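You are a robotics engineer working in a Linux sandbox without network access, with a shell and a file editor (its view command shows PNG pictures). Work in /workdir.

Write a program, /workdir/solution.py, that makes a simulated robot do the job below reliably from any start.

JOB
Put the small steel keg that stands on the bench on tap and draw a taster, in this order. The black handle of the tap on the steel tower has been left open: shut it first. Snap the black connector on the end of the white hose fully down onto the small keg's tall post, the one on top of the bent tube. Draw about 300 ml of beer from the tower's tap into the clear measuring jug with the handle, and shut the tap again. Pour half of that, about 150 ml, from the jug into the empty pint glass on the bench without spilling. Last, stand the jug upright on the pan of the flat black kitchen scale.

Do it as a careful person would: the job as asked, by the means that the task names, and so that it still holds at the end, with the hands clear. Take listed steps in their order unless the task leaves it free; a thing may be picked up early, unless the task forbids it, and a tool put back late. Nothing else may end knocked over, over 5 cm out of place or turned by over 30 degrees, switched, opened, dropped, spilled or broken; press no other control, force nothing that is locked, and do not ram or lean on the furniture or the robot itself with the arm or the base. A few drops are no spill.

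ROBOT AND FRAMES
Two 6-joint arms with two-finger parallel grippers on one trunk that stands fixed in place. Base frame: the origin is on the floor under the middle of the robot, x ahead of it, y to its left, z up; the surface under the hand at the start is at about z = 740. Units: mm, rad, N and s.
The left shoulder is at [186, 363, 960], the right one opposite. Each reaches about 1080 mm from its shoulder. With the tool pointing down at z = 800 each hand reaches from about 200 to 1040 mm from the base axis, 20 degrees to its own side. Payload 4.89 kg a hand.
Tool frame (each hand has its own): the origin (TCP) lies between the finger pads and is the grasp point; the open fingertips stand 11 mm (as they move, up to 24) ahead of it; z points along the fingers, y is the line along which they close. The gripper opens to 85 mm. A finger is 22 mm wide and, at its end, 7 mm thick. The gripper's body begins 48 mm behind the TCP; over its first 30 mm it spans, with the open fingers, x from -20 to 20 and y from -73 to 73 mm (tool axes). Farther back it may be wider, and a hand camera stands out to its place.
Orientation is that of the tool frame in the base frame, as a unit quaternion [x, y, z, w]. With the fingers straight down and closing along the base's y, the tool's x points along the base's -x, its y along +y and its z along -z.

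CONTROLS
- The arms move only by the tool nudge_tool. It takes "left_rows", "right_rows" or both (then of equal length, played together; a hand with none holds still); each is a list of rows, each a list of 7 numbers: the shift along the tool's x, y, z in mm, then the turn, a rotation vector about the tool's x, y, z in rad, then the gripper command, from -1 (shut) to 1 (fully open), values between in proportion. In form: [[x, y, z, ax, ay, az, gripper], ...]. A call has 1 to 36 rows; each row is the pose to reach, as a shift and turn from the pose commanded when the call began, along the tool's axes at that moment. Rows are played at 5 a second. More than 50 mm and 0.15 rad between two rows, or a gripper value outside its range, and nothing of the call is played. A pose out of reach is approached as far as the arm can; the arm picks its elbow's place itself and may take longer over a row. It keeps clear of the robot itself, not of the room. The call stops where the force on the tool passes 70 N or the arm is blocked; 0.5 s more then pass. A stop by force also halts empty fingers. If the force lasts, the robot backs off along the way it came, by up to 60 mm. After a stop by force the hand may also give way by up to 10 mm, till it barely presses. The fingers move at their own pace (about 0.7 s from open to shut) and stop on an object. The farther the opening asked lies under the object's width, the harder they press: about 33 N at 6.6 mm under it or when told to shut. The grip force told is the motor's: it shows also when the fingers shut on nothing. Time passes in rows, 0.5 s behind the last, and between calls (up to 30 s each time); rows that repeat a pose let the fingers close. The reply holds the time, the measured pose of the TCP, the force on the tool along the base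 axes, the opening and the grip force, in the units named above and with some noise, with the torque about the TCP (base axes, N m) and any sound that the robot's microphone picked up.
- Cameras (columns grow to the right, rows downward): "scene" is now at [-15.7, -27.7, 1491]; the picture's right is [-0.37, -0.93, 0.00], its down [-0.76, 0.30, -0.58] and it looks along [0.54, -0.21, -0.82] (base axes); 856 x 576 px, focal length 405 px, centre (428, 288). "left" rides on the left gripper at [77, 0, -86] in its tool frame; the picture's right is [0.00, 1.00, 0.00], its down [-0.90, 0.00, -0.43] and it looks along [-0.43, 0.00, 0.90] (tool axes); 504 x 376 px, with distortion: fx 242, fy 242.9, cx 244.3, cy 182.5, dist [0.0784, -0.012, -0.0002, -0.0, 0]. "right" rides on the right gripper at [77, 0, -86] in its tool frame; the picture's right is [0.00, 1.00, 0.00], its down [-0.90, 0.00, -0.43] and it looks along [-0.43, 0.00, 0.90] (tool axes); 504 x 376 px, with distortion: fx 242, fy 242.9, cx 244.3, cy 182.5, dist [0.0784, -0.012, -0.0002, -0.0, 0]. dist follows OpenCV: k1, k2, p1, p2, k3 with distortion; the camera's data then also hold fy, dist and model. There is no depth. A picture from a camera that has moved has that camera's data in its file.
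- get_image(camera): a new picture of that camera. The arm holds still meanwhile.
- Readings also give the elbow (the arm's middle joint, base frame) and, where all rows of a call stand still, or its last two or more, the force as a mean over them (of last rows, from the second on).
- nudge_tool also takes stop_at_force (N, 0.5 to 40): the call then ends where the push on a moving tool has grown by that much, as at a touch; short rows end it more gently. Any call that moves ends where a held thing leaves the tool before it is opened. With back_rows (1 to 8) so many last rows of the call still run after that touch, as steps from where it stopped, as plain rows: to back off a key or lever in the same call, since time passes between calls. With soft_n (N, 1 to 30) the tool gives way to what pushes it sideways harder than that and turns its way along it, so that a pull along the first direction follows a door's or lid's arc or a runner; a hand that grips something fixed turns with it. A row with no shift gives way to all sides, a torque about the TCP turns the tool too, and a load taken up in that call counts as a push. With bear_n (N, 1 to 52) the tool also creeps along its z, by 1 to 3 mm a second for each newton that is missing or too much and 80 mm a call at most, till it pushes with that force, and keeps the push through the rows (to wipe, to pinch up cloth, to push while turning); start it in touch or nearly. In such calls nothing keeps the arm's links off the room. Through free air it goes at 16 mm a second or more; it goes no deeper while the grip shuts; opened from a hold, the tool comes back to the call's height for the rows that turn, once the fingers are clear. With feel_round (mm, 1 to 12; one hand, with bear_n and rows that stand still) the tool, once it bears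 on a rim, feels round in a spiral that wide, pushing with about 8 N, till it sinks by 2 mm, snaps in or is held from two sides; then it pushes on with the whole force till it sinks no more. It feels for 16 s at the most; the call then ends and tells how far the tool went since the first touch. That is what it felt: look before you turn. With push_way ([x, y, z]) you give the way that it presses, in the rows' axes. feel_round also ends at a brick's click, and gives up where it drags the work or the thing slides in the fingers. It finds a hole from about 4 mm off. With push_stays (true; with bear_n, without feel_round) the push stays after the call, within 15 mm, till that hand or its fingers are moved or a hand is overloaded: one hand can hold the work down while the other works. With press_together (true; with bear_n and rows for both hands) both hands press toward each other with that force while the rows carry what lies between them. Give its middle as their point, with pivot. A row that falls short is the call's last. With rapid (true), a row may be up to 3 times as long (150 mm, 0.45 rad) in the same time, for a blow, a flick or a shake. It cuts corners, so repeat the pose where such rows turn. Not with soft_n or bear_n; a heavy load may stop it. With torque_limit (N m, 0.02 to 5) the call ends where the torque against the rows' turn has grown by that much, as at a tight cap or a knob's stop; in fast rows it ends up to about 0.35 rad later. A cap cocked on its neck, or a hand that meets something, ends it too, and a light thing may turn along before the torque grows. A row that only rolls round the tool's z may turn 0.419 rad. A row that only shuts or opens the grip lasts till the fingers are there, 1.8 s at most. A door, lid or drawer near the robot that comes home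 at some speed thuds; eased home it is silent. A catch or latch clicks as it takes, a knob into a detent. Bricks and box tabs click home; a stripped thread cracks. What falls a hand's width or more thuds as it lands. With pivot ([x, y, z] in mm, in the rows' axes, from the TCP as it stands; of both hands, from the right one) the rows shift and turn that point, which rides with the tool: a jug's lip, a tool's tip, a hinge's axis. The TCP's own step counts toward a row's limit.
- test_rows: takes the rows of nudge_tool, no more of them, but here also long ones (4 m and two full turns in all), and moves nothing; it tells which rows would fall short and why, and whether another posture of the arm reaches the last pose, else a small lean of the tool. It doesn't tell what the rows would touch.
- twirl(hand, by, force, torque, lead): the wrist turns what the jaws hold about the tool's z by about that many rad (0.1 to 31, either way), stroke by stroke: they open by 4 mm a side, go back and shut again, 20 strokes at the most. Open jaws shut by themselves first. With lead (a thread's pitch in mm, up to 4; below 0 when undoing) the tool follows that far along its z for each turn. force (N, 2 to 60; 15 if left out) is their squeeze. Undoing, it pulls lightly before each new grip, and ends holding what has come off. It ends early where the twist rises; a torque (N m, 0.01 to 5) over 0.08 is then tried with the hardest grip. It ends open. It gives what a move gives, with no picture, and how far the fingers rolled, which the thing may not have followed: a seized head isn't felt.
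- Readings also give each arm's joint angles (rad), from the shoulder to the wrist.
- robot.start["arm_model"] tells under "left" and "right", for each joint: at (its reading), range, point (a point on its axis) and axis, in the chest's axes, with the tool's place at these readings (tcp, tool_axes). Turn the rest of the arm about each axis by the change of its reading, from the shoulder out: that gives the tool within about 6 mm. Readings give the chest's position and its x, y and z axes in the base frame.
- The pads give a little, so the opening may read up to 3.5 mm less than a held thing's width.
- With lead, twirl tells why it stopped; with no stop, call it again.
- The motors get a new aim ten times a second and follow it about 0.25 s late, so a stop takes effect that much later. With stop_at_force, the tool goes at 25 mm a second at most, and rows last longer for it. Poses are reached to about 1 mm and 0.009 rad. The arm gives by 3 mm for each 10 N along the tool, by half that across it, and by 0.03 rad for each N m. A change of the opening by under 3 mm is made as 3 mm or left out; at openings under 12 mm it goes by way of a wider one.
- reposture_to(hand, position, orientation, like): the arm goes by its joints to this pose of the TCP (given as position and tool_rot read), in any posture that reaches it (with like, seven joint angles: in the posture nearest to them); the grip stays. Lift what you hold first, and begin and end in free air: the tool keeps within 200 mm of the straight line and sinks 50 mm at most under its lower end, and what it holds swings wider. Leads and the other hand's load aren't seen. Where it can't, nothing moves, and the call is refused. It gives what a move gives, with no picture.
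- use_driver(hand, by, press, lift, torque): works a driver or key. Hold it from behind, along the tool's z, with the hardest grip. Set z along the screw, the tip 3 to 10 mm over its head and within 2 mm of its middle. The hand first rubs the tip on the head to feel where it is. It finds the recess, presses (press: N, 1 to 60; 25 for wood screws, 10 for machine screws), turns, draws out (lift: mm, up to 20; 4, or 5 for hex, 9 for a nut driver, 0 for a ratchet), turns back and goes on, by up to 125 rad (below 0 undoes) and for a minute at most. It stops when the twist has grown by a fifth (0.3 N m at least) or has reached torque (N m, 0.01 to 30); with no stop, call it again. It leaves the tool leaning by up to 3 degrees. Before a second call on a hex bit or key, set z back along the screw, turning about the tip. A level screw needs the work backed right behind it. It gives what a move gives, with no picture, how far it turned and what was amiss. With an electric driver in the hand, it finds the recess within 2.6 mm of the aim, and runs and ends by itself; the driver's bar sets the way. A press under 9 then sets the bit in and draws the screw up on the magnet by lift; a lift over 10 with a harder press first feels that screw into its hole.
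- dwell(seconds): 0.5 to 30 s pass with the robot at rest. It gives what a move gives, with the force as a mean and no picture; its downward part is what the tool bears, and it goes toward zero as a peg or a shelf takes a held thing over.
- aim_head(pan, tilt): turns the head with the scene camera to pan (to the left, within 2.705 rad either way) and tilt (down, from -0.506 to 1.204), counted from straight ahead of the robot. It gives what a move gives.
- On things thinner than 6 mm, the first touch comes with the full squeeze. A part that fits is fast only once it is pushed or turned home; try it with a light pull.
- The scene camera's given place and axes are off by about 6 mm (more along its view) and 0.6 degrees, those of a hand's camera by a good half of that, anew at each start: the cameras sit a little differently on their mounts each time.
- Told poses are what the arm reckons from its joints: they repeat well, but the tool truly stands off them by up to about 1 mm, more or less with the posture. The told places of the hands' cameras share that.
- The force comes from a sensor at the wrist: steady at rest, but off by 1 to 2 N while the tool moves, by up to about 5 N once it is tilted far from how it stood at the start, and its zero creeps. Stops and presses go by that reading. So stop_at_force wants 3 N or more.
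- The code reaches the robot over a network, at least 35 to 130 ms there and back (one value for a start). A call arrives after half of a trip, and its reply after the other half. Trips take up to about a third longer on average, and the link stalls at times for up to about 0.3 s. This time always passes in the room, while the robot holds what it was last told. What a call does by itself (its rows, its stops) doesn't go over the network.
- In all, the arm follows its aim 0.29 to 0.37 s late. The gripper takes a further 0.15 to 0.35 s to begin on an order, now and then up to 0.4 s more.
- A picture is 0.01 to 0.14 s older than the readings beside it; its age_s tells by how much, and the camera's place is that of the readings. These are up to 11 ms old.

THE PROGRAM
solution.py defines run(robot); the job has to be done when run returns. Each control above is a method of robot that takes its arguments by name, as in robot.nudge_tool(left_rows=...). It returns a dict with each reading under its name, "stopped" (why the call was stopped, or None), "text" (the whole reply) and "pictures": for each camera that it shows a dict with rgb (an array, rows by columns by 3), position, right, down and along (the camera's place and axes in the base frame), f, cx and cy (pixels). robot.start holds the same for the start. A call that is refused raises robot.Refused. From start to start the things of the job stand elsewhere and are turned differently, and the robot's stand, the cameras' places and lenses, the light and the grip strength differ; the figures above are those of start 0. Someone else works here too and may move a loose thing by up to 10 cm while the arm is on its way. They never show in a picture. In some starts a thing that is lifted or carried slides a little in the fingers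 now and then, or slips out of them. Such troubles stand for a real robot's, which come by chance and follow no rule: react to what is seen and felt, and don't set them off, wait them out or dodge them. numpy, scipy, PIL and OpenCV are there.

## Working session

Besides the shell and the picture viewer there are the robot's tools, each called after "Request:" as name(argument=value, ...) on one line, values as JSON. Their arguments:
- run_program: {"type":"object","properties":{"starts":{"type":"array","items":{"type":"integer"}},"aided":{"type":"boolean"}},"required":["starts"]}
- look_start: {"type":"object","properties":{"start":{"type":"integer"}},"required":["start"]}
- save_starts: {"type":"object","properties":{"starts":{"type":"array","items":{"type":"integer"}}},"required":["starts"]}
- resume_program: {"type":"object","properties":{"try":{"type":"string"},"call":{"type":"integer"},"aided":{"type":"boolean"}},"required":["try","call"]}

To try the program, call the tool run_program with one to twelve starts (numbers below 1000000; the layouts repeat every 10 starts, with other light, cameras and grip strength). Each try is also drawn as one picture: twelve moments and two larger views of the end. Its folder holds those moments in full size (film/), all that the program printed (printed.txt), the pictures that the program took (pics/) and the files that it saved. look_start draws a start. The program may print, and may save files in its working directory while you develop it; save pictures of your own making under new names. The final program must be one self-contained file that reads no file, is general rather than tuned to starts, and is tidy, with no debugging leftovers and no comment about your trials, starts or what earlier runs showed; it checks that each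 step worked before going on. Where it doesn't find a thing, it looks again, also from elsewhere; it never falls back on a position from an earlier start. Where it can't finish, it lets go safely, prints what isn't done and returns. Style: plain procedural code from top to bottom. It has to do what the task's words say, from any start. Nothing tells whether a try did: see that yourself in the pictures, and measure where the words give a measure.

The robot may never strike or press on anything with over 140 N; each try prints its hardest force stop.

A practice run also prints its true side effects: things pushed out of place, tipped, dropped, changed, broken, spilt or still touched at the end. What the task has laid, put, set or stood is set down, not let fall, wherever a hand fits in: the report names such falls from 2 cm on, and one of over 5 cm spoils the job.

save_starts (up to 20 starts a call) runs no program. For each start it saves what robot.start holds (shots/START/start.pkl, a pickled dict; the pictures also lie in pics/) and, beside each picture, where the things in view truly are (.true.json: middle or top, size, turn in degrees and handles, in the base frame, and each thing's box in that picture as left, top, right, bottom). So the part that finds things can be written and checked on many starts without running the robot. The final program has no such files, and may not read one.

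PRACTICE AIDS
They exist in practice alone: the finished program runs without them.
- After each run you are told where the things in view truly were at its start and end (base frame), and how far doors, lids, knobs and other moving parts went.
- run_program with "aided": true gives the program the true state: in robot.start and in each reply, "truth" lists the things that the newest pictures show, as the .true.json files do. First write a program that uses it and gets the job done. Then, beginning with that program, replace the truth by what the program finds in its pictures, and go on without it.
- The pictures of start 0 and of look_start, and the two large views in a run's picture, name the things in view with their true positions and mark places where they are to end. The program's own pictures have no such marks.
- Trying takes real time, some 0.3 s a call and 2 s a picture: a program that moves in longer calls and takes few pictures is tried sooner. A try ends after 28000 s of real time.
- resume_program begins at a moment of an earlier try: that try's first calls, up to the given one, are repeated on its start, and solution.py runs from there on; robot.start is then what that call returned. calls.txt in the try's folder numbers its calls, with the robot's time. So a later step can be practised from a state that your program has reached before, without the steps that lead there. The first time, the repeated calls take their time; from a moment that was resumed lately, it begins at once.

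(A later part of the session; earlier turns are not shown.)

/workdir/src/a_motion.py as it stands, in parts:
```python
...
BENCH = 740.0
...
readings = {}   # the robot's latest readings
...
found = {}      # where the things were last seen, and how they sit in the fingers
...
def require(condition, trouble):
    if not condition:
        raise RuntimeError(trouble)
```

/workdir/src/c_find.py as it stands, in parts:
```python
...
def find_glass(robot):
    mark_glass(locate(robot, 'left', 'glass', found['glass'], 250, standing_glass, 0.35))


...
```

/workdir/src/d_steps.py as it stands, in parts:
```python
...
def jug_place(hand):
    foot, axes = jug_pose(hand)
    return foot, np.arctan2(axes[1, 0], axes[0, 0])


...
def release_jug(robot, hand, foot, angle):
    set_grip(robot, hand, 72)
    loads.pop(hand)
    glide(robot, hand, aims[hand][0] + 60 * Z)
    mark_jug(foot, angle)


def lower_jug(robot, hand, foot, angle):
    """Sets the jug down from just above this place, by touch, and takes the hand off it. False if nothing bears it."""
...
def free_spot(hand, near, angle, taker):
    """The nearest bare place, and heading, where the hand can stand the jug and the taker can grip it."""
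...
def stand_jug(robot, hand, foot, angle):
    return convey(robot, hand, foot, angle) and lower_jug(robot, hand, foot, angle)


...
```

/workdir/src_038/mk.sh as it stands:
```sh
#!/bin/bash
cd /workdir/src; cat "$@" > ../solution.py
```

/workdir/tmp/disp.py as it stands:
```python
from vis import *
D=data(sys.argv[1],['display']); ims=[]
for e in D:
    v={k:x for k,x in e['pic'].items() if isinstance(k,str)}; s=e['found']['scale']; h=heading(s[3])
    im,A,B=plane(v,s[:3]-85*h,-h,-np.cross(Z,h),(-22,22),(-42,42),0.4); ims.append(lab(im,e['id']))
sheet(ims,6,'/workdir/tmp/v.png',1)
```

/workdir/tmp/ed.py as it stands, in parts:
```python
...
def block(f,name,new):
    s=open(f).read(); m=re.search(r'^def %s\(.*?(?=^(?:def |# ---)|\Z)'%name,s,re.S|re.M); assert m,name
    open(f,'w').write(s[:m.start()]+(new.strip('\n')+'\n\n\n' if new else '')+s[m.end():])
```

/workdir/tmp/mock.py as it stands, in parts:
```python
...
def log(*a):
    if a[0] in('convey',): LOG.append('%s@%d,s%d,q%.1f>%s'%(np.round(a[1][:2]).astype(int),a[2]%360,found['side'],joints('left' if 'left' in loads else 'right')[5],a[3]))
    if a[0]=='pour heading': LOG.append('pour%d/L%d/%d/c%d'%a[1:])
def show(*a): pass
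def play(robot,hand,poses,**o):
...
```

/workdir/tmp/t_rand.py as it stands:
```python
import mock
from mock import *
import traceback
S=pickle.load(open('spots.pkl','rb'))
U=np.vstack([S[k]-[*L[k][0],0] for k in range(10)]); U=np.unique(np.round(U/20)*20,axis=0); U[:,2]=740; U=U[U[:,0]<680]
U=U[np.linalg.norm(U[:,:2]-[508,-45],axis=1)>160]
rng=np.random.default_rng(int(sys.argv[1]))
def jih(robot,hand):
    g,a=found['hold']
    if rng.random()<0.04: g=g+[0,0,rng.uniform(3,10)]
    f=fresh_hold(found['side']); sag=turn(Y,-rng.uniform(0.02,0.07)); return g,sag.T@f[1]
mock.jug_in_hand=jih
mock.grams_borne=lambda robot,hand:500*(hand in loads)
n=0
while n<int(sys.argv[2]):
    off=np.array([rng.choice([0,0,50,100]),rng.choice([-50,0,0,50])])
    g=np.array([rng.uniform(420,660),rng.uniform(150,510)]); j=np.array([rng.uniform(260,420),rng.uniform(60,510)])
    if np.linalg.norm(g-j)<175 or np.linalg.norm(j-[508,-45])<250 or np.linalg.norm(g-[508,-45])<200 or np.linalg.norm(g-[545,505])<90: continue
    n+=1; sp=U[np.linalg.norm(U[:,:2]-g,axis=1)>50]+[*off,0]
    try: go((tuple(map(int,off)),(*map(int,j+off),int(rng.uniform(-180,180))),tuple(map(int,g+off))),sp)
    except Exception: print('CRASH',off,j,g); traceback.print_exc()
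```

```bash
cd /workdir/tmp && cat > e12.py <<'E'
from ed import *
D='d_steps.py'
block(D,'rest_jug','''
def rest_jug(robot, hand):
    """Frees the hand: stands the jug on the nearest safe place or, if it has left the grip, draws back from it."""
    for attempt in range(6):
        if hand not in loads:
            return
        foot, angle = jug_place(hand)
        below = np.array([*foot[:2], BENCH]), angle
        if readings[hand + '_width'] < 35:
            show(hand, 'GONE')
            release_jug(robot, hand, *below)
        elif attempt > 3 and foot[2] < BENCH + 50:
            lower_jug(robot, hand, *below)
        else:
            places = found['jug'], free_spot(hand, foot, angle, hand)
            stand_jug(robot, hand, *min(places, key=lambda place: np.linalg.norm((place[0] - foot)[:2])))
            log('rested', *found['jug'])
    require(hand not in loads, 'the jug cannot be set down')
''')
E
python3 e12.py; cd /workdir/tmp; cat >> mock.py <<'E'
E
sed -i "s/^def show(\*a): pass/def show(h,tag='',*a):\n    if tag=='SHIFTED': LOG.append('SHIFT(%d,s%d)'%(np.degrees(found['offset']),found['side']))/" mock.py
sed -i "s/^mock.grams_borne=.*//" t_rand.py
(timeout 1700 python3 t_rand.py 11 70 > r1.txt 2>&1 & timeout 1700 python3 t_rand.py 12 70 > r2.txt 2>&1; wait); cat r1.txt r2.txt | wc -l; grep -hE "FAIL|CRASH|None|minroom -" r1.txt r2.txt | cut -c1-460
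```

```text
Still running in the background as job /tmp/bash_jobs.1000/790bc8969d19 (pid 9236).
```

```bash
cat /tmp/bash_jobs.1000/790bc8969d19/stdout /tmp/bash_jobs.1000/790bc8969d19/stderr; cd /workdir/tmp; grep -c SHIFT r1.txt r2.txt; cat r1.txt r2.txt | awk '{print $NF}' | tr -d s | sort -n | tail -8 | xargs; grep -ho "pour[0-9]*/L[0-9]*" r1.txt r2.txt | sed 's/.*\///' | sort | uniq -c
```

```text
140
((0, 50), (412, 407, -132), (653, 217)) [769 219]@119,s1,q2.2>39 [600 370]@109,s1,q0.5>20 pour109/L0/18/c12 [607 344]@109,s1,q0.0>3 [260  30]@109,s1,q0.1>32 [ 358 -420]@75,s1,q0.7>33 minroom -1 high 55/250 33s
((0, 0), (269, 143, -177), (655, 288)) [758 150]@180,s-1,q-0.9>34 [600 420]@138,s-1,q-1.4>39 [440 320]@179,s-1,q-1.7>4 [600 420]@109,s1,q1.4>18 pour109/L0/25/c0 [609 415]@109,s1,q-0.1>2 [260  40]@110,s1,q-0.1>33 [ 358 -470]@75,s1,q0.7>37 minroom -1 high 55/289 8s
((0, 0), (263, 192, -162), (615, 377)) [758 154]@170,s-1,q-0.7>34 [460 460]@90,s-1,q-1.6>63 pour90/L0/16/c17 [615 512]@90,s1,q-0.6>12 [260  40]@90,s1,q-0.5>42 [ 358 -470]@75,s1,q1.0>37 minroom -3 high 55/311 8s
r1.txt:3
r2.txt:5
30 33 49 61 67 92 103 126
    148 L0
      5 L50
```

```bash
cd /workdir/src && cat > x_draw.py <<'E'


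def pour_half(robot):
    find_glass(robot)
E
./mk.sh a_motion.py x_dbg.py b_match.py b_models.py c_find.py d_steps.py e_run.py x_draw.py; cd ..; python3 -c "import solution"
```

```text
(no output)
```

Request:
run_program(starts=[210,213,214,215,217,218])

```text
start 210: the program ran to its end; ended at 461 s after 241 calls; force stops 0; side effects: none; picture: runs/040_start210/film.png
truly, at the start (base frame, mm): tap handle middle [788.0, 150.0, 1074.0], turned to 32.0 degrees (shut 0.0, open 32.0); small keg beer post middle [480.0, -70.0, 1194.0], turned to 0.0 degrees (shut 0.0, open 180.0); measuring jug middle [270.0, 73.0, 812.0], turned -116.0 degrees; pint glass middle [571.0, 159.0, 815.0], turned 94.0 degrees; kitchen scale pan top [358.0, -470.0, 758.0], turned -90.0 degrees; small keg gas post middle [516.0, -32.0, 1081.0], turned to 0.0 degrees (shut 0.0, open 180.0); small keg clamp swing bolt middle [507.0, -91.0, 1057.0], turned to 0.1 degrees (shut 0.0, open 95.0); small keg clamp middle [492.0, -45.0, 1057.0], turned -98.0 degrees; small keg clamp wing nut middle [538.0, -96.0, 1057.0], turned to 4.8 degrees (shut 0.0, open 2520.0); small keg clamp jaw middle [530.0, -48.0, 1057.0], turned to -0.2 degrees (shut 0.0, open 115.0); small keg cap middle [508.0, -45.0, 983.0], turned 0.0 degrees
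truly, at the end (base frame, mm): tap handle middle [820.0, 150.0, 1083.0], turned to 0.0 degrees (shut 0.0, open 32.0); small keg beer post middle [480.0, -70.0, 1194.0], turned to 0.0 degrees (shut 0.0, open 180.0); measuring jug middle [362.0, -456.0, 830.0], turned 75.0 degrees; pint glass middle [571.0, 159.0, 815.0], turned 94.0 degrees; kitchen scale pan top [358.0, -470.0, 758.0], turned -90.0 degrees; black beer disconnect middle [463.0, -81.0, 1213.0], turned -152.0 degrees; black beer disconnect collar middle [479.0, -71.0, 1200.0], slid to -0.0 (shut 0.0, open 4.0)
truly, parts that move: tap handle turns from 0 (shut) to 32 (open) degrees: 32 at the start, -0 to 32 on the way, 0 at the end; small keg beer post turns from 0 (shut) to 180 (open) degrees: 0 at the start, 0 to 0 on the way, 0 at the end; small keg gas post turns from 0 (shut) to 180 (open) degrees: 0 at the start, 0 to 0 on the way, 0 at the end; small keg clamp swing bolt turns from 0 (shut) to 95 (open) degrees: 0.1 at the start, 0.1 to 0.2 on the way, 0.2 at the end; small keg clamp wing nut turns from 0 (shut) to 2520 (open) degrees: 4.8 at the start, 4.8 to 5.5 on the way, 5.5 at the end; small keg clamp jaw turns from 0 (shut) to 115 (open) degrees: -0.2 at the start, -0.2 to -0.2 on the way, -0.2 at the end; regulator knob turns from 0 (shut) to 300 (open) degrees: 0 at the start, 0 to 0 on the way, 0 at the end; gas bottle valve turns from 0 (shut) to 270 (open) degrees: 0 at the start, 0 to 0 on the way, 0 at the end

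start 213: the program ran to its end; ended at 438 s after 239 calls; force stops 0; side effects: none; picture: runs/040_start213/film.png
truly, at the start (base frame, mm): tap handle middle [888.0, 100.0, 1074.0], turned to 32.0 degrees (shut 0.0, open 32.0); small keg beer post middle [580.0, -120.0, 1194.0], turned to 0.0 degrees (shut 0.0, open 180.0); measuring jug middle [363.0, 298.0, 812.0], turned 36.0 degrees; pint glass middle [709.0, 122.0, 815.0], turned -29.0 degrees; kitchen scale pan top [458.0, -520.0, 758.0], turned -90.0 degrees; small keg clamp middle [592.0, -95.0, 1057.0], turned -98.0 degrees; small keg gas post middle [616.0, -81.0, 1081.0], turned to 0.0 degrees (shut 0.0, open 180.0); small keg clamp swing bolt middle [607.0, -141.0, 1057.0], turned to 0.1 degrees (shut 0.0, open 95.0); small keg clamp jaw middle [630.0, -98.0, 1057.0], turned to -0.2 degrees (shut 0.0, open 115.0); small keg clamp wing nut middle [638.0, -146.0, 1057.0], turned to 4.8 degrees (shut 0.0, open 2520.0); small keg cap middle [608.0, -95.0, 983.0], turned 0.0 degrees
truly, at the end (base frame, mm): tap handle middle [920.0, 100.0, 1083.0], turned to 0.0 degrees (shut 0.0, open 32.0); small keg beer post middle [580.0, -120.0, 1194.0], turned to 0.0 degrees (shut 0.0, open 180.0); measuring jug middle [462.0, -505.0, 830.0], turned 73.0 degrees; pint glass middle [709.0, 122.0, 815.0], turned -29.0 degrees; kitchen scale pan top [458.0, -520.0, 758.0], turned -90.0 degrees; black beer disconnect middle [562.0, -128.0, 1213.0], turned -163.0 degrees; black beer disconnect collar middle [579.0, -121.0, 1200.0], slid to -0.0 (shut 0.0, open 4.0)
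truly, parts that move: tap handle turns from 0 (shut) to 32 (open) degrees: 32 at the start, 0 to 32 on the way, 0 at the end; small keg beer post turns from 0 (shut) to 180 (open) degrees: 0 at the start, 0 to 0 on the way, 0 at the end; small keg gas post turns from 0 (shut) to 180 (open) degrees: 0 at the start, 0 to 0 on the way, 0 at the end; small keg clamp swing bolt turns from 0 (shut) to 95 (open) degrees: 0.1 at the start, 0.1 to 0.2 on the way, 0.2 at the end; small keg clamp jaw turns from 0 (shut) to 115 (open) degrees: -0.2 at the start, -0.2 to -0.2 on the way, -0.2 at the end; small keg clamp wing nut turns from 0 (shut) to 2520 (open) degrees: 4.8 at the start, 4.8 to 5.3 on the way, 5.3 at the end; grey gas disconnect collar slides from 0 (shut) to 4 (open) mm: -0 at the start, -0 to -0 on the way, -0 at the end; gas shut-off lever turns from 0 (shut) to 90 (open) degrees: 0 at the start, 0 to 0 on the way, 0 at the end

start 214: the program ran to its end; ended at 432 s after 242 calls; force stops 0; side effects: none; picture: runs/040_start214/film.png
truly, at the start (base frame, mm): tap handle middle [788.0, 200.0, 1074.0], turned to 32.0 degrees (shut 0.0, open 32.0); small keg beer post middle [480.0, -20.0, 1194.0], turned to 0.0 degrees (shut 0.0, open 180.0); measuring jug middle [319.0, 506.0, 812.0], turned -82.0 degrees; pint glass middle [468.0, 266.0, 815.0], turned 82.0 degrees; kitchen scale pan top [358.0, -420.0, 758.0], turned -90.0 degrees; small keg gas post middle [516.0, 19.0, 1081.0], turned to 0.0 degrees (shut 0.0, open 180.0); small keg clamp swing bolt middle [507.0, -41.0, 1057.0], turned to 0.1 degrees (shut 0.0, open 95.0); small keg clamp middle [492.0, 5.0, 1057.0], turned -98.0 degrees; small keg clamp wing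 nut middle [538.0, -46.0, 1057.0], turned to 4.8 degrees (shut 0.0, open 2520.0); small keg clamp jaw middle [530.0, 2.0, 1057.0], turned to -0.2 degrees (shut 0.0, open 115.0); small keg cap middle [508.0, 5.0, 983.0], turned 0.0 degrees
truly, at the end (base frame, mm): tap handle middle [820.0, 200.0, 1083.0], turned to 0.0 degrees (shut 0.0, open 32.0); small keg beer post middle [480.0, -20.0, 1194.0], turned to 0.0 degrees (shut 0.0, open 180.0); measuring jug middle [348.0, -437.0, 830.0], turned -113.0 degrees; pint glass middle [468.0, 266.0, 815.0], turned 82.0 degrees; kitchen scale pan top [358.0, -420.0, 758.0], turned -90.0 degrees; black beer disconnect middle [463.0, -31.0, 1213.0], turned -150.0 degrees; black beer disconnect collar middle [479.0, -21.0, 1200.0], slid to -0.0 (shut 0.0, open 4.0)
truly, parts that move: tap handle turns from 0 (shut) to 32 (open) degrees: 32 at the start, -0 to 32 on the way, 0 at the end; small keg beer post turns from 0 (shut) to 180 (open) degrees: 0 at the start, 0 to 0 on the way, 0 at the end; small keg gas post turns from 0 (shut) to 180 (open) degrees: 0 at the start, 0 to 0 on the way, 0 at the end; small keg clamp swing bolt turns from 0 (shut) to 95 (open) degrees: 0.1 at the start, 0.1 to 0.2 on the way, 0.2 at the end; small keg clamp wing nut turns from 0 (shut) to 2520 (open) degrees: 4.8 at the start, 4.8 to 5.1 on the way, 5.1 at the end; small keg clamp jaw turns from 0 (shut) to 115 (open) degrees: -0.2 at the start, -0.2 to -0.2 on the way, -0.2 at the end; regulator knob turns from 0 (shut) to 300 (open) degrees: 0 at the start, 0 to 0 on the way, 0 at the end; gas bottle valve turns from 0 (shut) to 270 (open) degrees: 0 at the start, 0 to 0 on the way, 0 at the end

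start 215: the program ran to its end; ended at 435 s after 234 calls; force stops 0; side effects: none; picture: runs/040_start215/film.png
truly, at the start (base frame, mm): tap handle middle [838.0, 200.0, 1074.0], turned to 32.0 degrees (shut 0.0, open 32.0); small keg beer post middle [530.0, -20.0, 1194.0], turned to 0.0 degrees (shut 0.0, open 180.0); measuring jug middle [323.0, 135.0, 812.0], turned 150.0 degrees; pint glass middle [586.0, 205.0, 815.0], turned 0.0 degrees; kitchen scale pan top [408.0, -420.0, 758.0], turned -90.0 degrees; small keg gas post middle [566.0, 18.0, 1081.0], turned to 0.0 degrees (shut 0.0, open 180.0); small keg clamp swing bolt middle [557.0, -41.0, 1057.0], turned to 0.1 degrees (shut 0.0, open 95.0); small keg clamp middle [542.0, 5.0, 1057.0], turned -98.0 degrees; small keg clamp wing nut middle [588.0, -46.0, 1057.0], turned to 4.8 degrees (shut 0.0, open 2520.0); small keg clamp jaw middle [580.0, 2.0, 1057.0], turned to -0.2 degrees (shut 0.0, open 115.0); small keg cap middle [558.0, 5.0, 983.0], turned 0.0 degrees
truly, at the end (base frame, mm): tap handle middle [870.0, 200.0, 1083.0], turned to 0.0 degrees (shut 0.0, open 32.0); small keg beer post middle [530.0, -20.0, 1194.0], turned to 0.0 degrees (shut 0.0, open 180.0); measuring jug middle [412.0, -405.0, 830.0], turned 75.0 degrees; pint glass middle [586.0, 205.0, 815.0], turned 0.0 degrees; kitchen scale pan top [408.0, -420.0, 758.0], turned -90.0 degrees
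truly, parts that move: tap handle turns from 0 (shut) to 32 (open) degrees: 32 at the start, -0 to 32 on the way, 0 at the end; small keg beer post turns from 0 (shut) to 180 (open) degrees: 0 at the start, 0 to 0 on the way, 0 at the end; small keg gas post turns from 0 (shut) to 180 (open) degrees: 0 at the start, 0 to 0 on the way, 0 at the end; small keg clamp swing bolt turns from 0 (shut) to 95 (open) degrees: 0.1 at the start, 0.1 to 0.2 on the way, 0.2 at the end; small keg clamp wing nut turns from 0 (shut) to 2520 (open) degrees: 4.8 at the start, 4.8 to 5.2 on the way, 5.2 at the end; small keg clamp jaw turns from 0 (shut) to 115 (open) degrees: -0.2 at the start, -0.2 to -0.2 on the way, -0.2 at the end; regulator knob turns from 0 (shut) to 300 (open) degrees: 0 at the start, 0 to 0 on the way, 0 at the end; black beer disconnect collar slides from 0 (shut) to 4 (open) mm: -0 at the start, -0 to -0 on the way, -0 at the end

start 217: the program ran to its end; ended at 415 s after 235 calls; force stops 0; side effects: none; picture: runs/040_start217/film.png
truly, at the start (base frame, mm): tap handle middle [838.0, 150.0, 1074.0], turned to 32.0 degrees (shut 0.0, open 32.0); small keg beer post middle [530.0, -70.0, 1194.0], turned to 0.0 degrees (shut 0.0, open 180.0); measuring jug middle [302.0, 342.0, 812.0], turned 78.0 degrees; pint glass middle [522.0, 216.0, 815.0], turned 162.0 degrees; kitchen scale pan top [408.0, -470.0, 758.0], turned -90.0 degrees; small keg clamp swing bolt middle [557.0, -91.0, 1057.0], turned to 0.1 degrees (shut 0.0, open 95.0); small keg clamp middle [542.0, -45.0, 1057.0], turned -98.0 degrees; small keg gas post middle [566.0, -32.0, 1081.0], turned to 0.0 degrees (shut 0.0, open 180.0); small keg clamp wing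 nut middle [588.0, -96.0, 1057.0], turned to 4.8 degrees (shut 0.0, open 2520.0); small keg clamp jaw middle [580.0, -48.0, 1057.0], turned to -0.2 degrees (shut 0.0, open 115.0); small keg cap middle [558.0, -45.0, 983.0], turned 0.0 degrees
truly, at the end (base frame, mm): tap handle middle [870.0, 150.0, 1083.0], turned to 0.0 degrees (shut 0.0, open 32.0); small keg beer post middle [530.0, -70.0, 1194.0], turned to 0.0 degrees (shut 0.0, open 180.0); measuring jug middle [412.0, -458.0, 830.0], turned 74.0 degrees; pint glass middle [522.0, 216.0, 815.0], turned 162.0 degrees; kitchen scale pan top [408.0, -470.0, 758.0], turned -90.0 degrees; black beer disconnect middle [512.0, -79.0, 1213.0], turned -161.0 degrees; black beer disconnect collar middle [529.0, -71.0, 1200.0], slid to -0.0 (shut 0.0, open 4.0)
truly, parts that move: tap handle turns from 0 (shut) to 32 (open) degrees: 32 at the start, -0 to 32 on the way, 0 at the end; small keg beer post turns from 0 (shut) to 180 (open) degrees: 0 at the start, 0 to 0 on the way, 0 at the end; small keg clamp swing bolt turns from 0 (shut) to 95 (open) degrees: 0.1 at the start, 0.1 to 0.2 on the way, 0.2 at the end; small keg gas post turns from 0 (shut) to 180 (open) degrees: 0 at the start, 0 to 0 on the way, -0 at the end; small keg clamp wing nut turns from 0 (shut) to 2520 (open) degrees: 4.8 at the start, 4.8 to 5.4 on the way, 5.4 at the end; small keg clamp jaw turns from 0 (shut) to 115 (open) degrees: -0.2 at the start, -0.2 to -0.2 on the way, -0.2 at the end; regulator knob turns from 0 (shut) to 300 (open) degrees: 0 at the start, 0 to 0 on the way, 0 at the end; grey gas disconnect collar slides from 0 (shut) to 4 (open) mm: -0 at the start, -0 to -0 on the way, -0 at the end

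start 218: the program ran to its end; ended at 402 s after 226 calls; force stops 0; side effects: none; picture: runs/040_start218/film.png
truly, at the start (base frame, mm): tap handle middle [838.0, 150.0, 1074.0], turned to 32.0 degrees (shut 0.0, open 32.0); small keg beer post middle [530.0, -70.0, 1194.0], turned to 0.0 degrees (shut 0.0, open 180.0); measuring jug middle [400.0, 184.0, 812.0], turned -90.0 degrees; pint glass middle [680.0, 378.0, 815.0], turned -13.0 degrees; kitchen scale pan top [408.0, -470.0, 758.0], turned -90.0 degrees; small keg clamp swing bolt middle [557.0, -91.0, 1057.0], turned to 0.1 degrees (shut 0.0, open 95.0); small keg clamp middle [542.0, -45.0, 1057.0], turned -98.0 degrees; small keg gas post middle [566.0, -32.0, 1081.0], turned to 0.0 degrees (shut 0.0, open 180.0); small keg clamp wing nut middle [588.0, -96.0, 1057.0], turned to 4.8 degrees (shut 0.0, open 2520.0); small keg clamp jaw middle [580.0, -48.0, 1057.0], turned to -0.2 degrees (shut 0.0, open 115.0); small keg cap middle [558.0, -45.0, 983.0], turned 0.0 degrees
truly, at the end (base frame, mm): tap handle middle [870.0, 150.0, 1083.0], turned to 0.0 degrees (shut 0.0, open 32.0); small keg beer post middle [530.0, -70.0, 1194.0], turned to 0.0 degrees (shut 0.0, open 180.0); measuring jug middle [409.0, -456.0, 830.0], turned 75.0 degrees; pint glass middle [680.0, 378.0, 815.0], turned -13.0 degrees; kitchen scale pan top [408.0, -470.0, 758.0], turned -90.0 degrees; black beer disconnect middle [512.0, -79.0, 1213.0], turned -160.0 degrees; black beer disconnect collar middle [529.0, -71.0, 1200.0], slid to -0.0 (shut 0.0, open 4.0)
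truly, parts that move: tap handle turns from 0 (shut) to 32 (open) degrees: 32 at the start, -0 to 32 on the way, 0 at the end; small keg beer post turns from 0 (shut) to 180 (open) degrees: 0 at the start, 0 to 0 on the way, 0 at the end; small keg clamp swing bolt turns from 0 (shut) to 95 (open) degrees: 0.1 at the start, 0.1 to 0.2 on the way, 0.2 at the end; small keg gas post turns from 0 (shut) to 180 (open) degrees: 0 at the start, 0 to 0 on the way, 0 at the end; small keg clamp wing nut turns from 0 (shut) to 2520 (open) degrees: 4.8 at the start, 4.8 to 5.4 on the way, 5.4 at the end; small keg clamp jaw turns from 0 (shut) to 115 (open) degrees: -0.2 at the start, -0.2 to -0.2 on the way, -0.2 at the end; regulator knob turns from 0 (shut) to 300 (open) degrees: 0 at the start, 0 to 0 on the way, 0 at the end; gas shut-off lever turns from 0 (shut) to 90 (open) degrees: 0 at the start, 0 to 0 on the way, 0 at the end
```

```bash
cd /workdir && cd tmp && python3 disp.py 040; for s in 210 213 214 215 217 218; do echo == $s; cat ../runs/040_start$s/printed.txt | head -5; grep -E "tapangle|contents|poured|seated|AGAIN|GONE|MISSED|rested" ../runs/040_start$s/log.txt | cut -c1-200; done
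```

```text
== 210
115 tapangle [ 817.35  148.82 1023.38   -0.     -0.  ] 0.67
216 seated [-9.25 -0.35  0.24  0.01  0.    3.58] 0.64
216 seated depth 19.25
253 contents -24.42
326 tapangle [ 817.16  148.82 1023.42   -0.     -0.01] 0.67
361 contents 320.12
425 contents 254.88
== 213
110 tapangle [ 917.55  101.53 1023.05    0.     -0.  ] 0.68
214 seated [-10.33  -0.24   0.18   0.     0.     2.9 ] 0.67
214 seated depth 20.33
246 contents 27.56
310 tapangle [ 917.8   101.46 1023.06    0.      0.  ] 0.68
340 contents 349.68
395 contents 390.46
== 214
111 tapangle [ 818.72  200.65 1023.17    0.     -0.01] 0.66
199 seated [-8.76 -0.42  0.03  0.01  0.    3.6 ] 0.59
199 seated depth 18.76
230 contents 72.42
301 tapangle [ 818.69  200.53 1023.23    0.     -0.01] 0.66
327 contents 358.86
394 contents 415.94
== 215
112 tapangle [ 870.32  199.83 1023.67    0.01   -0.01] 0.69
203 seated [-8.58  0.56  0.14  0.01  0.    2.97] 0.67
203 seated depth 18.58
238 contents 15.33
304 tapangle [ 870.1   200.07 1023.55    0.01   -0.01] 0.69
338 contents 356.82
399 contents 367.01
== 217
107 tapangle [ 868.21  150.92 1022.81    0.01    0.01] 0.66
201 seated [-9.25  0.07  0.07  0.01  0.    2.93] 0.65
201 seated depth 19.25
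231 contents 21.45
288 tapangle [ 868.75  150.79 1022.97    0.01    0.  ] 0.66
320 contents 451.62
378 contents 332.35
== 218
110 tapangle [ 869.49  148.43 1023.32    0.     -0.02] 0.68
204 seated [-10.58  -0.5    0.08   0.01   0.     2.92] 0.63
204 seated depth 20.58
235 contents 67.32
286 tapangle [ 869.92  148.4  1023.5     0.     -0.01] 0.68
313 contents 358.86
366 contents 387.4
```

View /workdir/tmp/v.png

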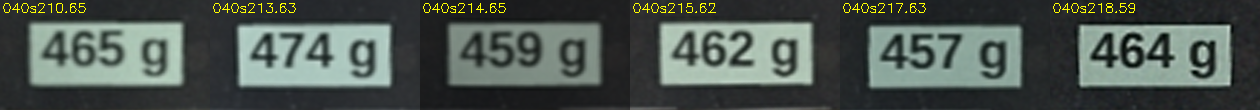

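```bash
cd /workdir && python3 src/final.py /workdir/solution.py && rm -rf src_041 && cp -r src src_041 && cp solution.py tmp/final_041.py && python3 -c "import solution" && grep -nE "log\(|show\(|keep\(|truth|open\(|pickle|start [0-9]|TODO|debug" solution.py; sed -n '/^def jug_way/,/^# -* drawing and pouring/p' solution.py; sed -n '/^# -* the job/,$p' solution.py
```

```text
unused ['run'] dupes []
unused local fingers_model {'eye'}
unused local scale_model {'eye'}
unused local ring_model {'eye'}
unused local jug_model {'eye'}
unused local rim_arc_model {'eye'}
unused local shift_jug {'hold'}
unused local take_jug {'hold'}
1595 lines
def jug_way(hand, foot, angle):
    """Poses that take the held jug to just over this place, or None. So that a slip does no harm, they keep close
    to the bench and go round what stands on it; they go over a thing only where there is no good way round."""
    (here, now), hold, low = jug_place(hand), found['hold'], BENCH + JUG_HOVER
    stride = np.array([25, 25, 60, np.pi / 12])
    steps = [*itertools.product((-1, 0, 1), (-1, 0, 1), [0], (-1, 0, 1)), (0, 0, 1, 0), (0, 0, -1, 0)]
    start, goal = np.array([*here, now]), np.array([*foot[:2], low + 60 * round((foot[2] - low) / 60), angle])
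    first = np.round((start - goal) / stride).astype(int)
    room_here, room_there = [room_for(hand, [hovering(end[:3], end[3])], hold) for end in (start, goal)]
    frontier, seen = [(0, 0, (*first[:3], first[3] % 24), [], joints(hand))], set()
    while frontier and room_there > min(-14, room_here - 10):
        _, cost, cell, way, before = heapq.heappop(frontier)
        point = goal + stride * cell if way else start
        if cell in seen or not BENCH - 20 < point[2] < BENCH + 290:
            continue
        q = inverse(hand, *hold_pose(*hovering(point[:3], point[3]), hold))
        if q is not None and np.abs(q - before).max() > 0.7:
            continue
        seen.add(cell)
        room = clearance(hand, q, loads[hand], ['bench'])
        if room <= min(2, room_here - 6, room_there - 6):
            continue
        way = way + [point.tolist()]
        if cell == (0, 0, 0, 0):
            return eased([*way, goal])
        cost += np.interp(room, [-20, 10, 35], [950, 50, 0]) + (150 if point[2] > low + 30 else clutter(point))
        for step in steps:
            to = (cell[0] + step[0], cell[1] + step[1], cell[2] + step[2], (cell[3] + step[3]) % 24)
            if to not in seen:
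                spent = cost + np.linalg.norm(np.multiply(step, [25, 25, 60, 15]))
                left = np.linalg.norm([25 * to[0], 25 * to[1], 60 * to[2], 15 * min(to[3], 24 - to[3])])
                heapq.heappush(frontier, (spent + 1.5 * left, spent, to, way, q.tolist()))
    return None


def eased(way):
    """Hovering poses, a short row apart, along these points (x, y, z, heading) with the corners taken off."""
    way = np.array(way)
    way[:, 3] = np.unwrap(way[:, 3])
    way[1:-1] = (way[:-2] + 2 * way[1:-1] + way[2:]) / 4
    along = np.cumsum([0, *np.linalg.norm(np.diff(way, axis=0) * [1, 1, 1, 150], axis=1)])
    rows = np.linspace(0, along[-1], int(along[-1] / 16) + 2)[1:]
    points = np.column_stack([np.interp(rows, along, values) for values in way.T])
    return [hovering(point[:3], point[3]) for point in points]


def over_jug(foot, angle, side):
    return hold_pose(*standing(foot + 80 * Z + 25 * heading(angle), angle), fresh_hold(side))


def room_to_grip(hand, foot, angle, side):
    return min(clearance(hand, inverse(hand, *tool), None, ['jug'])
               for tool in (over_jug(foot, angle, side), hold_pose(*standing(foot, angle), fresh_hold(side))))


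def wrist_roll(hand, foot, angle, hold):
    """How far the wrist is rolled from the middle of its range while it holds the jug at this place."""
    q = inverse(hand, *hold_pose(*standing(foot, angle), hold))
    return np.pi if q is None else abs(q[5])


def grams_borne(robot, hand):
    return -note(robot.dwell(seconds=1.0))[hand + '_mean force'][2] / 0.00981


def reach_for_jug(robot, hand, offsets, onward):
    """Takes the open hand over the rim, at the angle from the handle and turned the way that leaves most room here
    and is best for what comes next. False if there is no way."""
    def merit(choice):
        hold = fresh_hold(choice[1])
        return min(2 * room[choice], onward(hold)) - 2 * wrist_roll(hand, foot, angle + choice[0], hold)

    foot, angle = found['jug']
    room = {(offset, side): room_to_grip(hand, foot, angle + offset, side) for offset in offsets for side in (1, -1)}
    for offset, side in sorted(room, key=merit, reverse=True):
        if room[offset, side] > 0 and travel(robot, hand, *over_jug(foot, angle + offset, side)):
            found['offset'], found['side'] = offset, side
            trim(robot, hand)
            return True
    return False


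def shift_jug(robot, hand):
    """Takes a jug whose handle is out of reach by its wall, and stands it where the handle can be gripped."""
    offsets = np.radians([-130, -95, -60, 60, 95, 130])
    require(reach_for_jug(robot, hand, offsets, lambda hold: 50), 'there is no way to the jug')
    if not jug_is_there(robot, hand):
        return
    found['hold'] = hold_pose(0 * Z, turn(Z, found['offset']), (JUG_WALL, fresh_hold(found['side'])[1]))
    place, axes = hold_pose(*standing(*found['jug']), found['hold'])
    goal = free_spot(hand, *found['jug'], hand)
    glide(robot, hand, place + 50 * Z, axes)
    if not glide(robot, hand, place, step=15, stop_at_force=8):
        glide(robot, hand, place + 70 * Z)
        return
    obstacles.pop('jug')
    loads[hand] = jug_load(found['hold'])
    way = jug_way(hand, *goal)
    require(way, 'there is no room to turn the jug')
    set_grip(robot, hand, 0)
    way = line(jug_pose(hand), hovering(*found['jug']), 8) + way
    if not play(robot, hand, [hold_pose(*each, found['hold']) for each in way]):
        goal = np.array([*jug_place(hand)[0][:2], BENCH]), jug_place(hand)[1]
    lower_jug(robot, hand, *goal)


def take_jug(robot, hand, onward=lambda hold: 40):
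    """Finds the jug, grips it, lifts it a little and weighs it. False if it is not held well."""
    grips[hand] = 0.75
    find_jug(robot, hand)
    if not reach_for_jug(robot, hand, [0], onward):
        shift_jug(robot, hand)
        return False
    if not jug_is_there(robot, hand):
        return False
    found['hold'] = fresh_hold(found['side'])
    place, axes = hold_pose(*standing(*found['jug']), found['hold'])
    glide(robot, hand, place + 60 * Z, axes)
    empty = grams_borne(robot, hand)
    if glide(robot, hand, place, step=15, stop_at_force=8):
        set_grip(robot, hand, 0)
    if not 42 < readings[hand + '_width'] < 56:
        set_grip(robot, hand, 75)
        glide(robot, hand, place + 80 * Z)
        return False
    obstacles.pop('jug')
    loads[hand] = jug_load(found['hold'])
    if not carry(robot, hand, line(jug_pose(hand), hovering(*found['jug']), 8)):
        return False
    found['contents'] = grams_borne(robot, hand) - empty - JUG_GRAMS
    return True


def carry(robot, hand, jug_poses):
    """Moves the jug in short legs with a look at it after each. False once it has slid too far or has gone."""
    highest = max(JUG_GRIP[2] + JUG_SLIDE, found['hold'][0][2] + 4)
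    for leg in np.array_split(np.arange(len(jug_poses)), -(-len(jug_poses) // 7)):
        went = play(robot, hand, [hold_pose(*jug_poses[k], found['hold']) for k in leg])
        hold = jug_in_hand(robot, hand)
        if hold is None:
            return False
        found['hold'], loads[hand] = hold, jug_load(hold)
        if not went or hold[0][2] > highest:
            return False
    return True


def convey(robot, hand, foot, angle):
    way = jug_way(hand, foot, angle)
    return way is not None and carry(robot, hand, way)


def release_jug(robot, hand, foot, angle):
    set_grip(robot, hand, 72)
    loads.pop(hand)
    glide(robot, hand, aims[hand][0] + 60 * Z)
    mark_jug(foot, angle)


def lower_jug(robot, hand, foot, angle):
    """Sets the jug down from just above this place, by touch, and takes the hand off it. False if nothing bears it."""
    place, axes = hold_pose(*standing(foot, angle), found['hold'])
    if glide(robot, hand, place + 8 * Z, axes, step=5, stop_at_force=7):
        if glide(robot, hand, place - 20 * Z, step=2, stop_at_force=7) and readings[hand + '_width'] > 35:
            glide(robot, hand, place + 30 * Z)
            return False
    release_jug(robot, hand, foot, angle)
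    return True


def free_spot(hand, near, angle, taker):
    """The nearest bare place, and heading, where the hand can stand the jug and the taker can grip it."""
    spots = found['spots']
    for foot in spots[np.argsort(np.linalg.norm((spots - near)[:, :2], axis=1))]:
        for swung in angle + np.array([0, 0.5, -0.5, 1, -1, 1.6, -1.6, 2.3, -2.3]):
            if (room_for(hand, [hovering(foot, swung)], found['hold']) > 18
                    and max(room_to_grip(taker, foot, swung, side) for side in (1, -1)) > 18):
                return foot, swung
    raise RuntimeError('there is no free place for the jug')


def stand_jug(robot, hand, foot, angle):
    return convey(robot, hand, foot, angle) and lower_jug(robot, hand, foot, angle)


def rest_jug(robot, hand):
    """Frees the hand: stands the jug on the nearest safe place or, if it has left the grip, draws back from it."""
    for attempt in range(6):
        if hand not in loads:
            return
        foot, angle = jug_place(hand)
        below = np.array([*foot[:2], BENCH]), angle
        if readings[hand + '_width'] < 35:
            release_jug(robot, hand, *below)
        elif attempt > 3 and foot[2] < BENCH + 50:
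            lower_jug(robot, hand, *below)
        else:
            places = found['jug'], free_spot(hand, foot, angle, hand)
            stand_jug(robot, hand, *min(places, key=lambda place: np.linalg.norm((place[0] - foot)[:2])))
    require(hand not in loads, 'the jug cannot be set down')


# ---------------------------------------------------------------- drawing and pouring
# ---------------------------------------------------------------- the job

def first_shut_tap(robot):
    shut_tap(robot, find_tap(robot))
    park(robot, 'left')


def clear_hand(robot, hand):
    """Sets down what the hand still holds, and takes it out of the way."""
    try:
        if loads.get(hand) is PLUG_BALLS:
            put_plug_back(robot)
        rest_jug(robot, hand)
        park(robot, hand)
    except Exception as trouble:
        print('The %s hand is not clear: %s.' % (hand, trouble))


def run(robot):
    note(robot.start)
    for hand in SIDE:
        aims[hand], grips[hand] = pose(hand), 1.0
    steps = [('look over the bench', survey), ('shut the tap', first_shut_tap), ('connect the keg', connect_keg),
             ('draw the taster', draw_beer), ('pour half into the glass', pour_half),
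             ('stand the jug on the scale', jug_to_scale)]
    try:
        require(park(robot, 'left') and park(robot, 'right'), 'the arms cannot get out of the way')
        while steps:
            steps[0][1](robot)
            steps.pop(0)
    except Exception as trouble:
        print('Stopped: %s. Not done: %s.' % (trouble, '; '.join(name for name, _ in steps)))
    for hand in SIDE:
        clear_hand(robot, hand)
```

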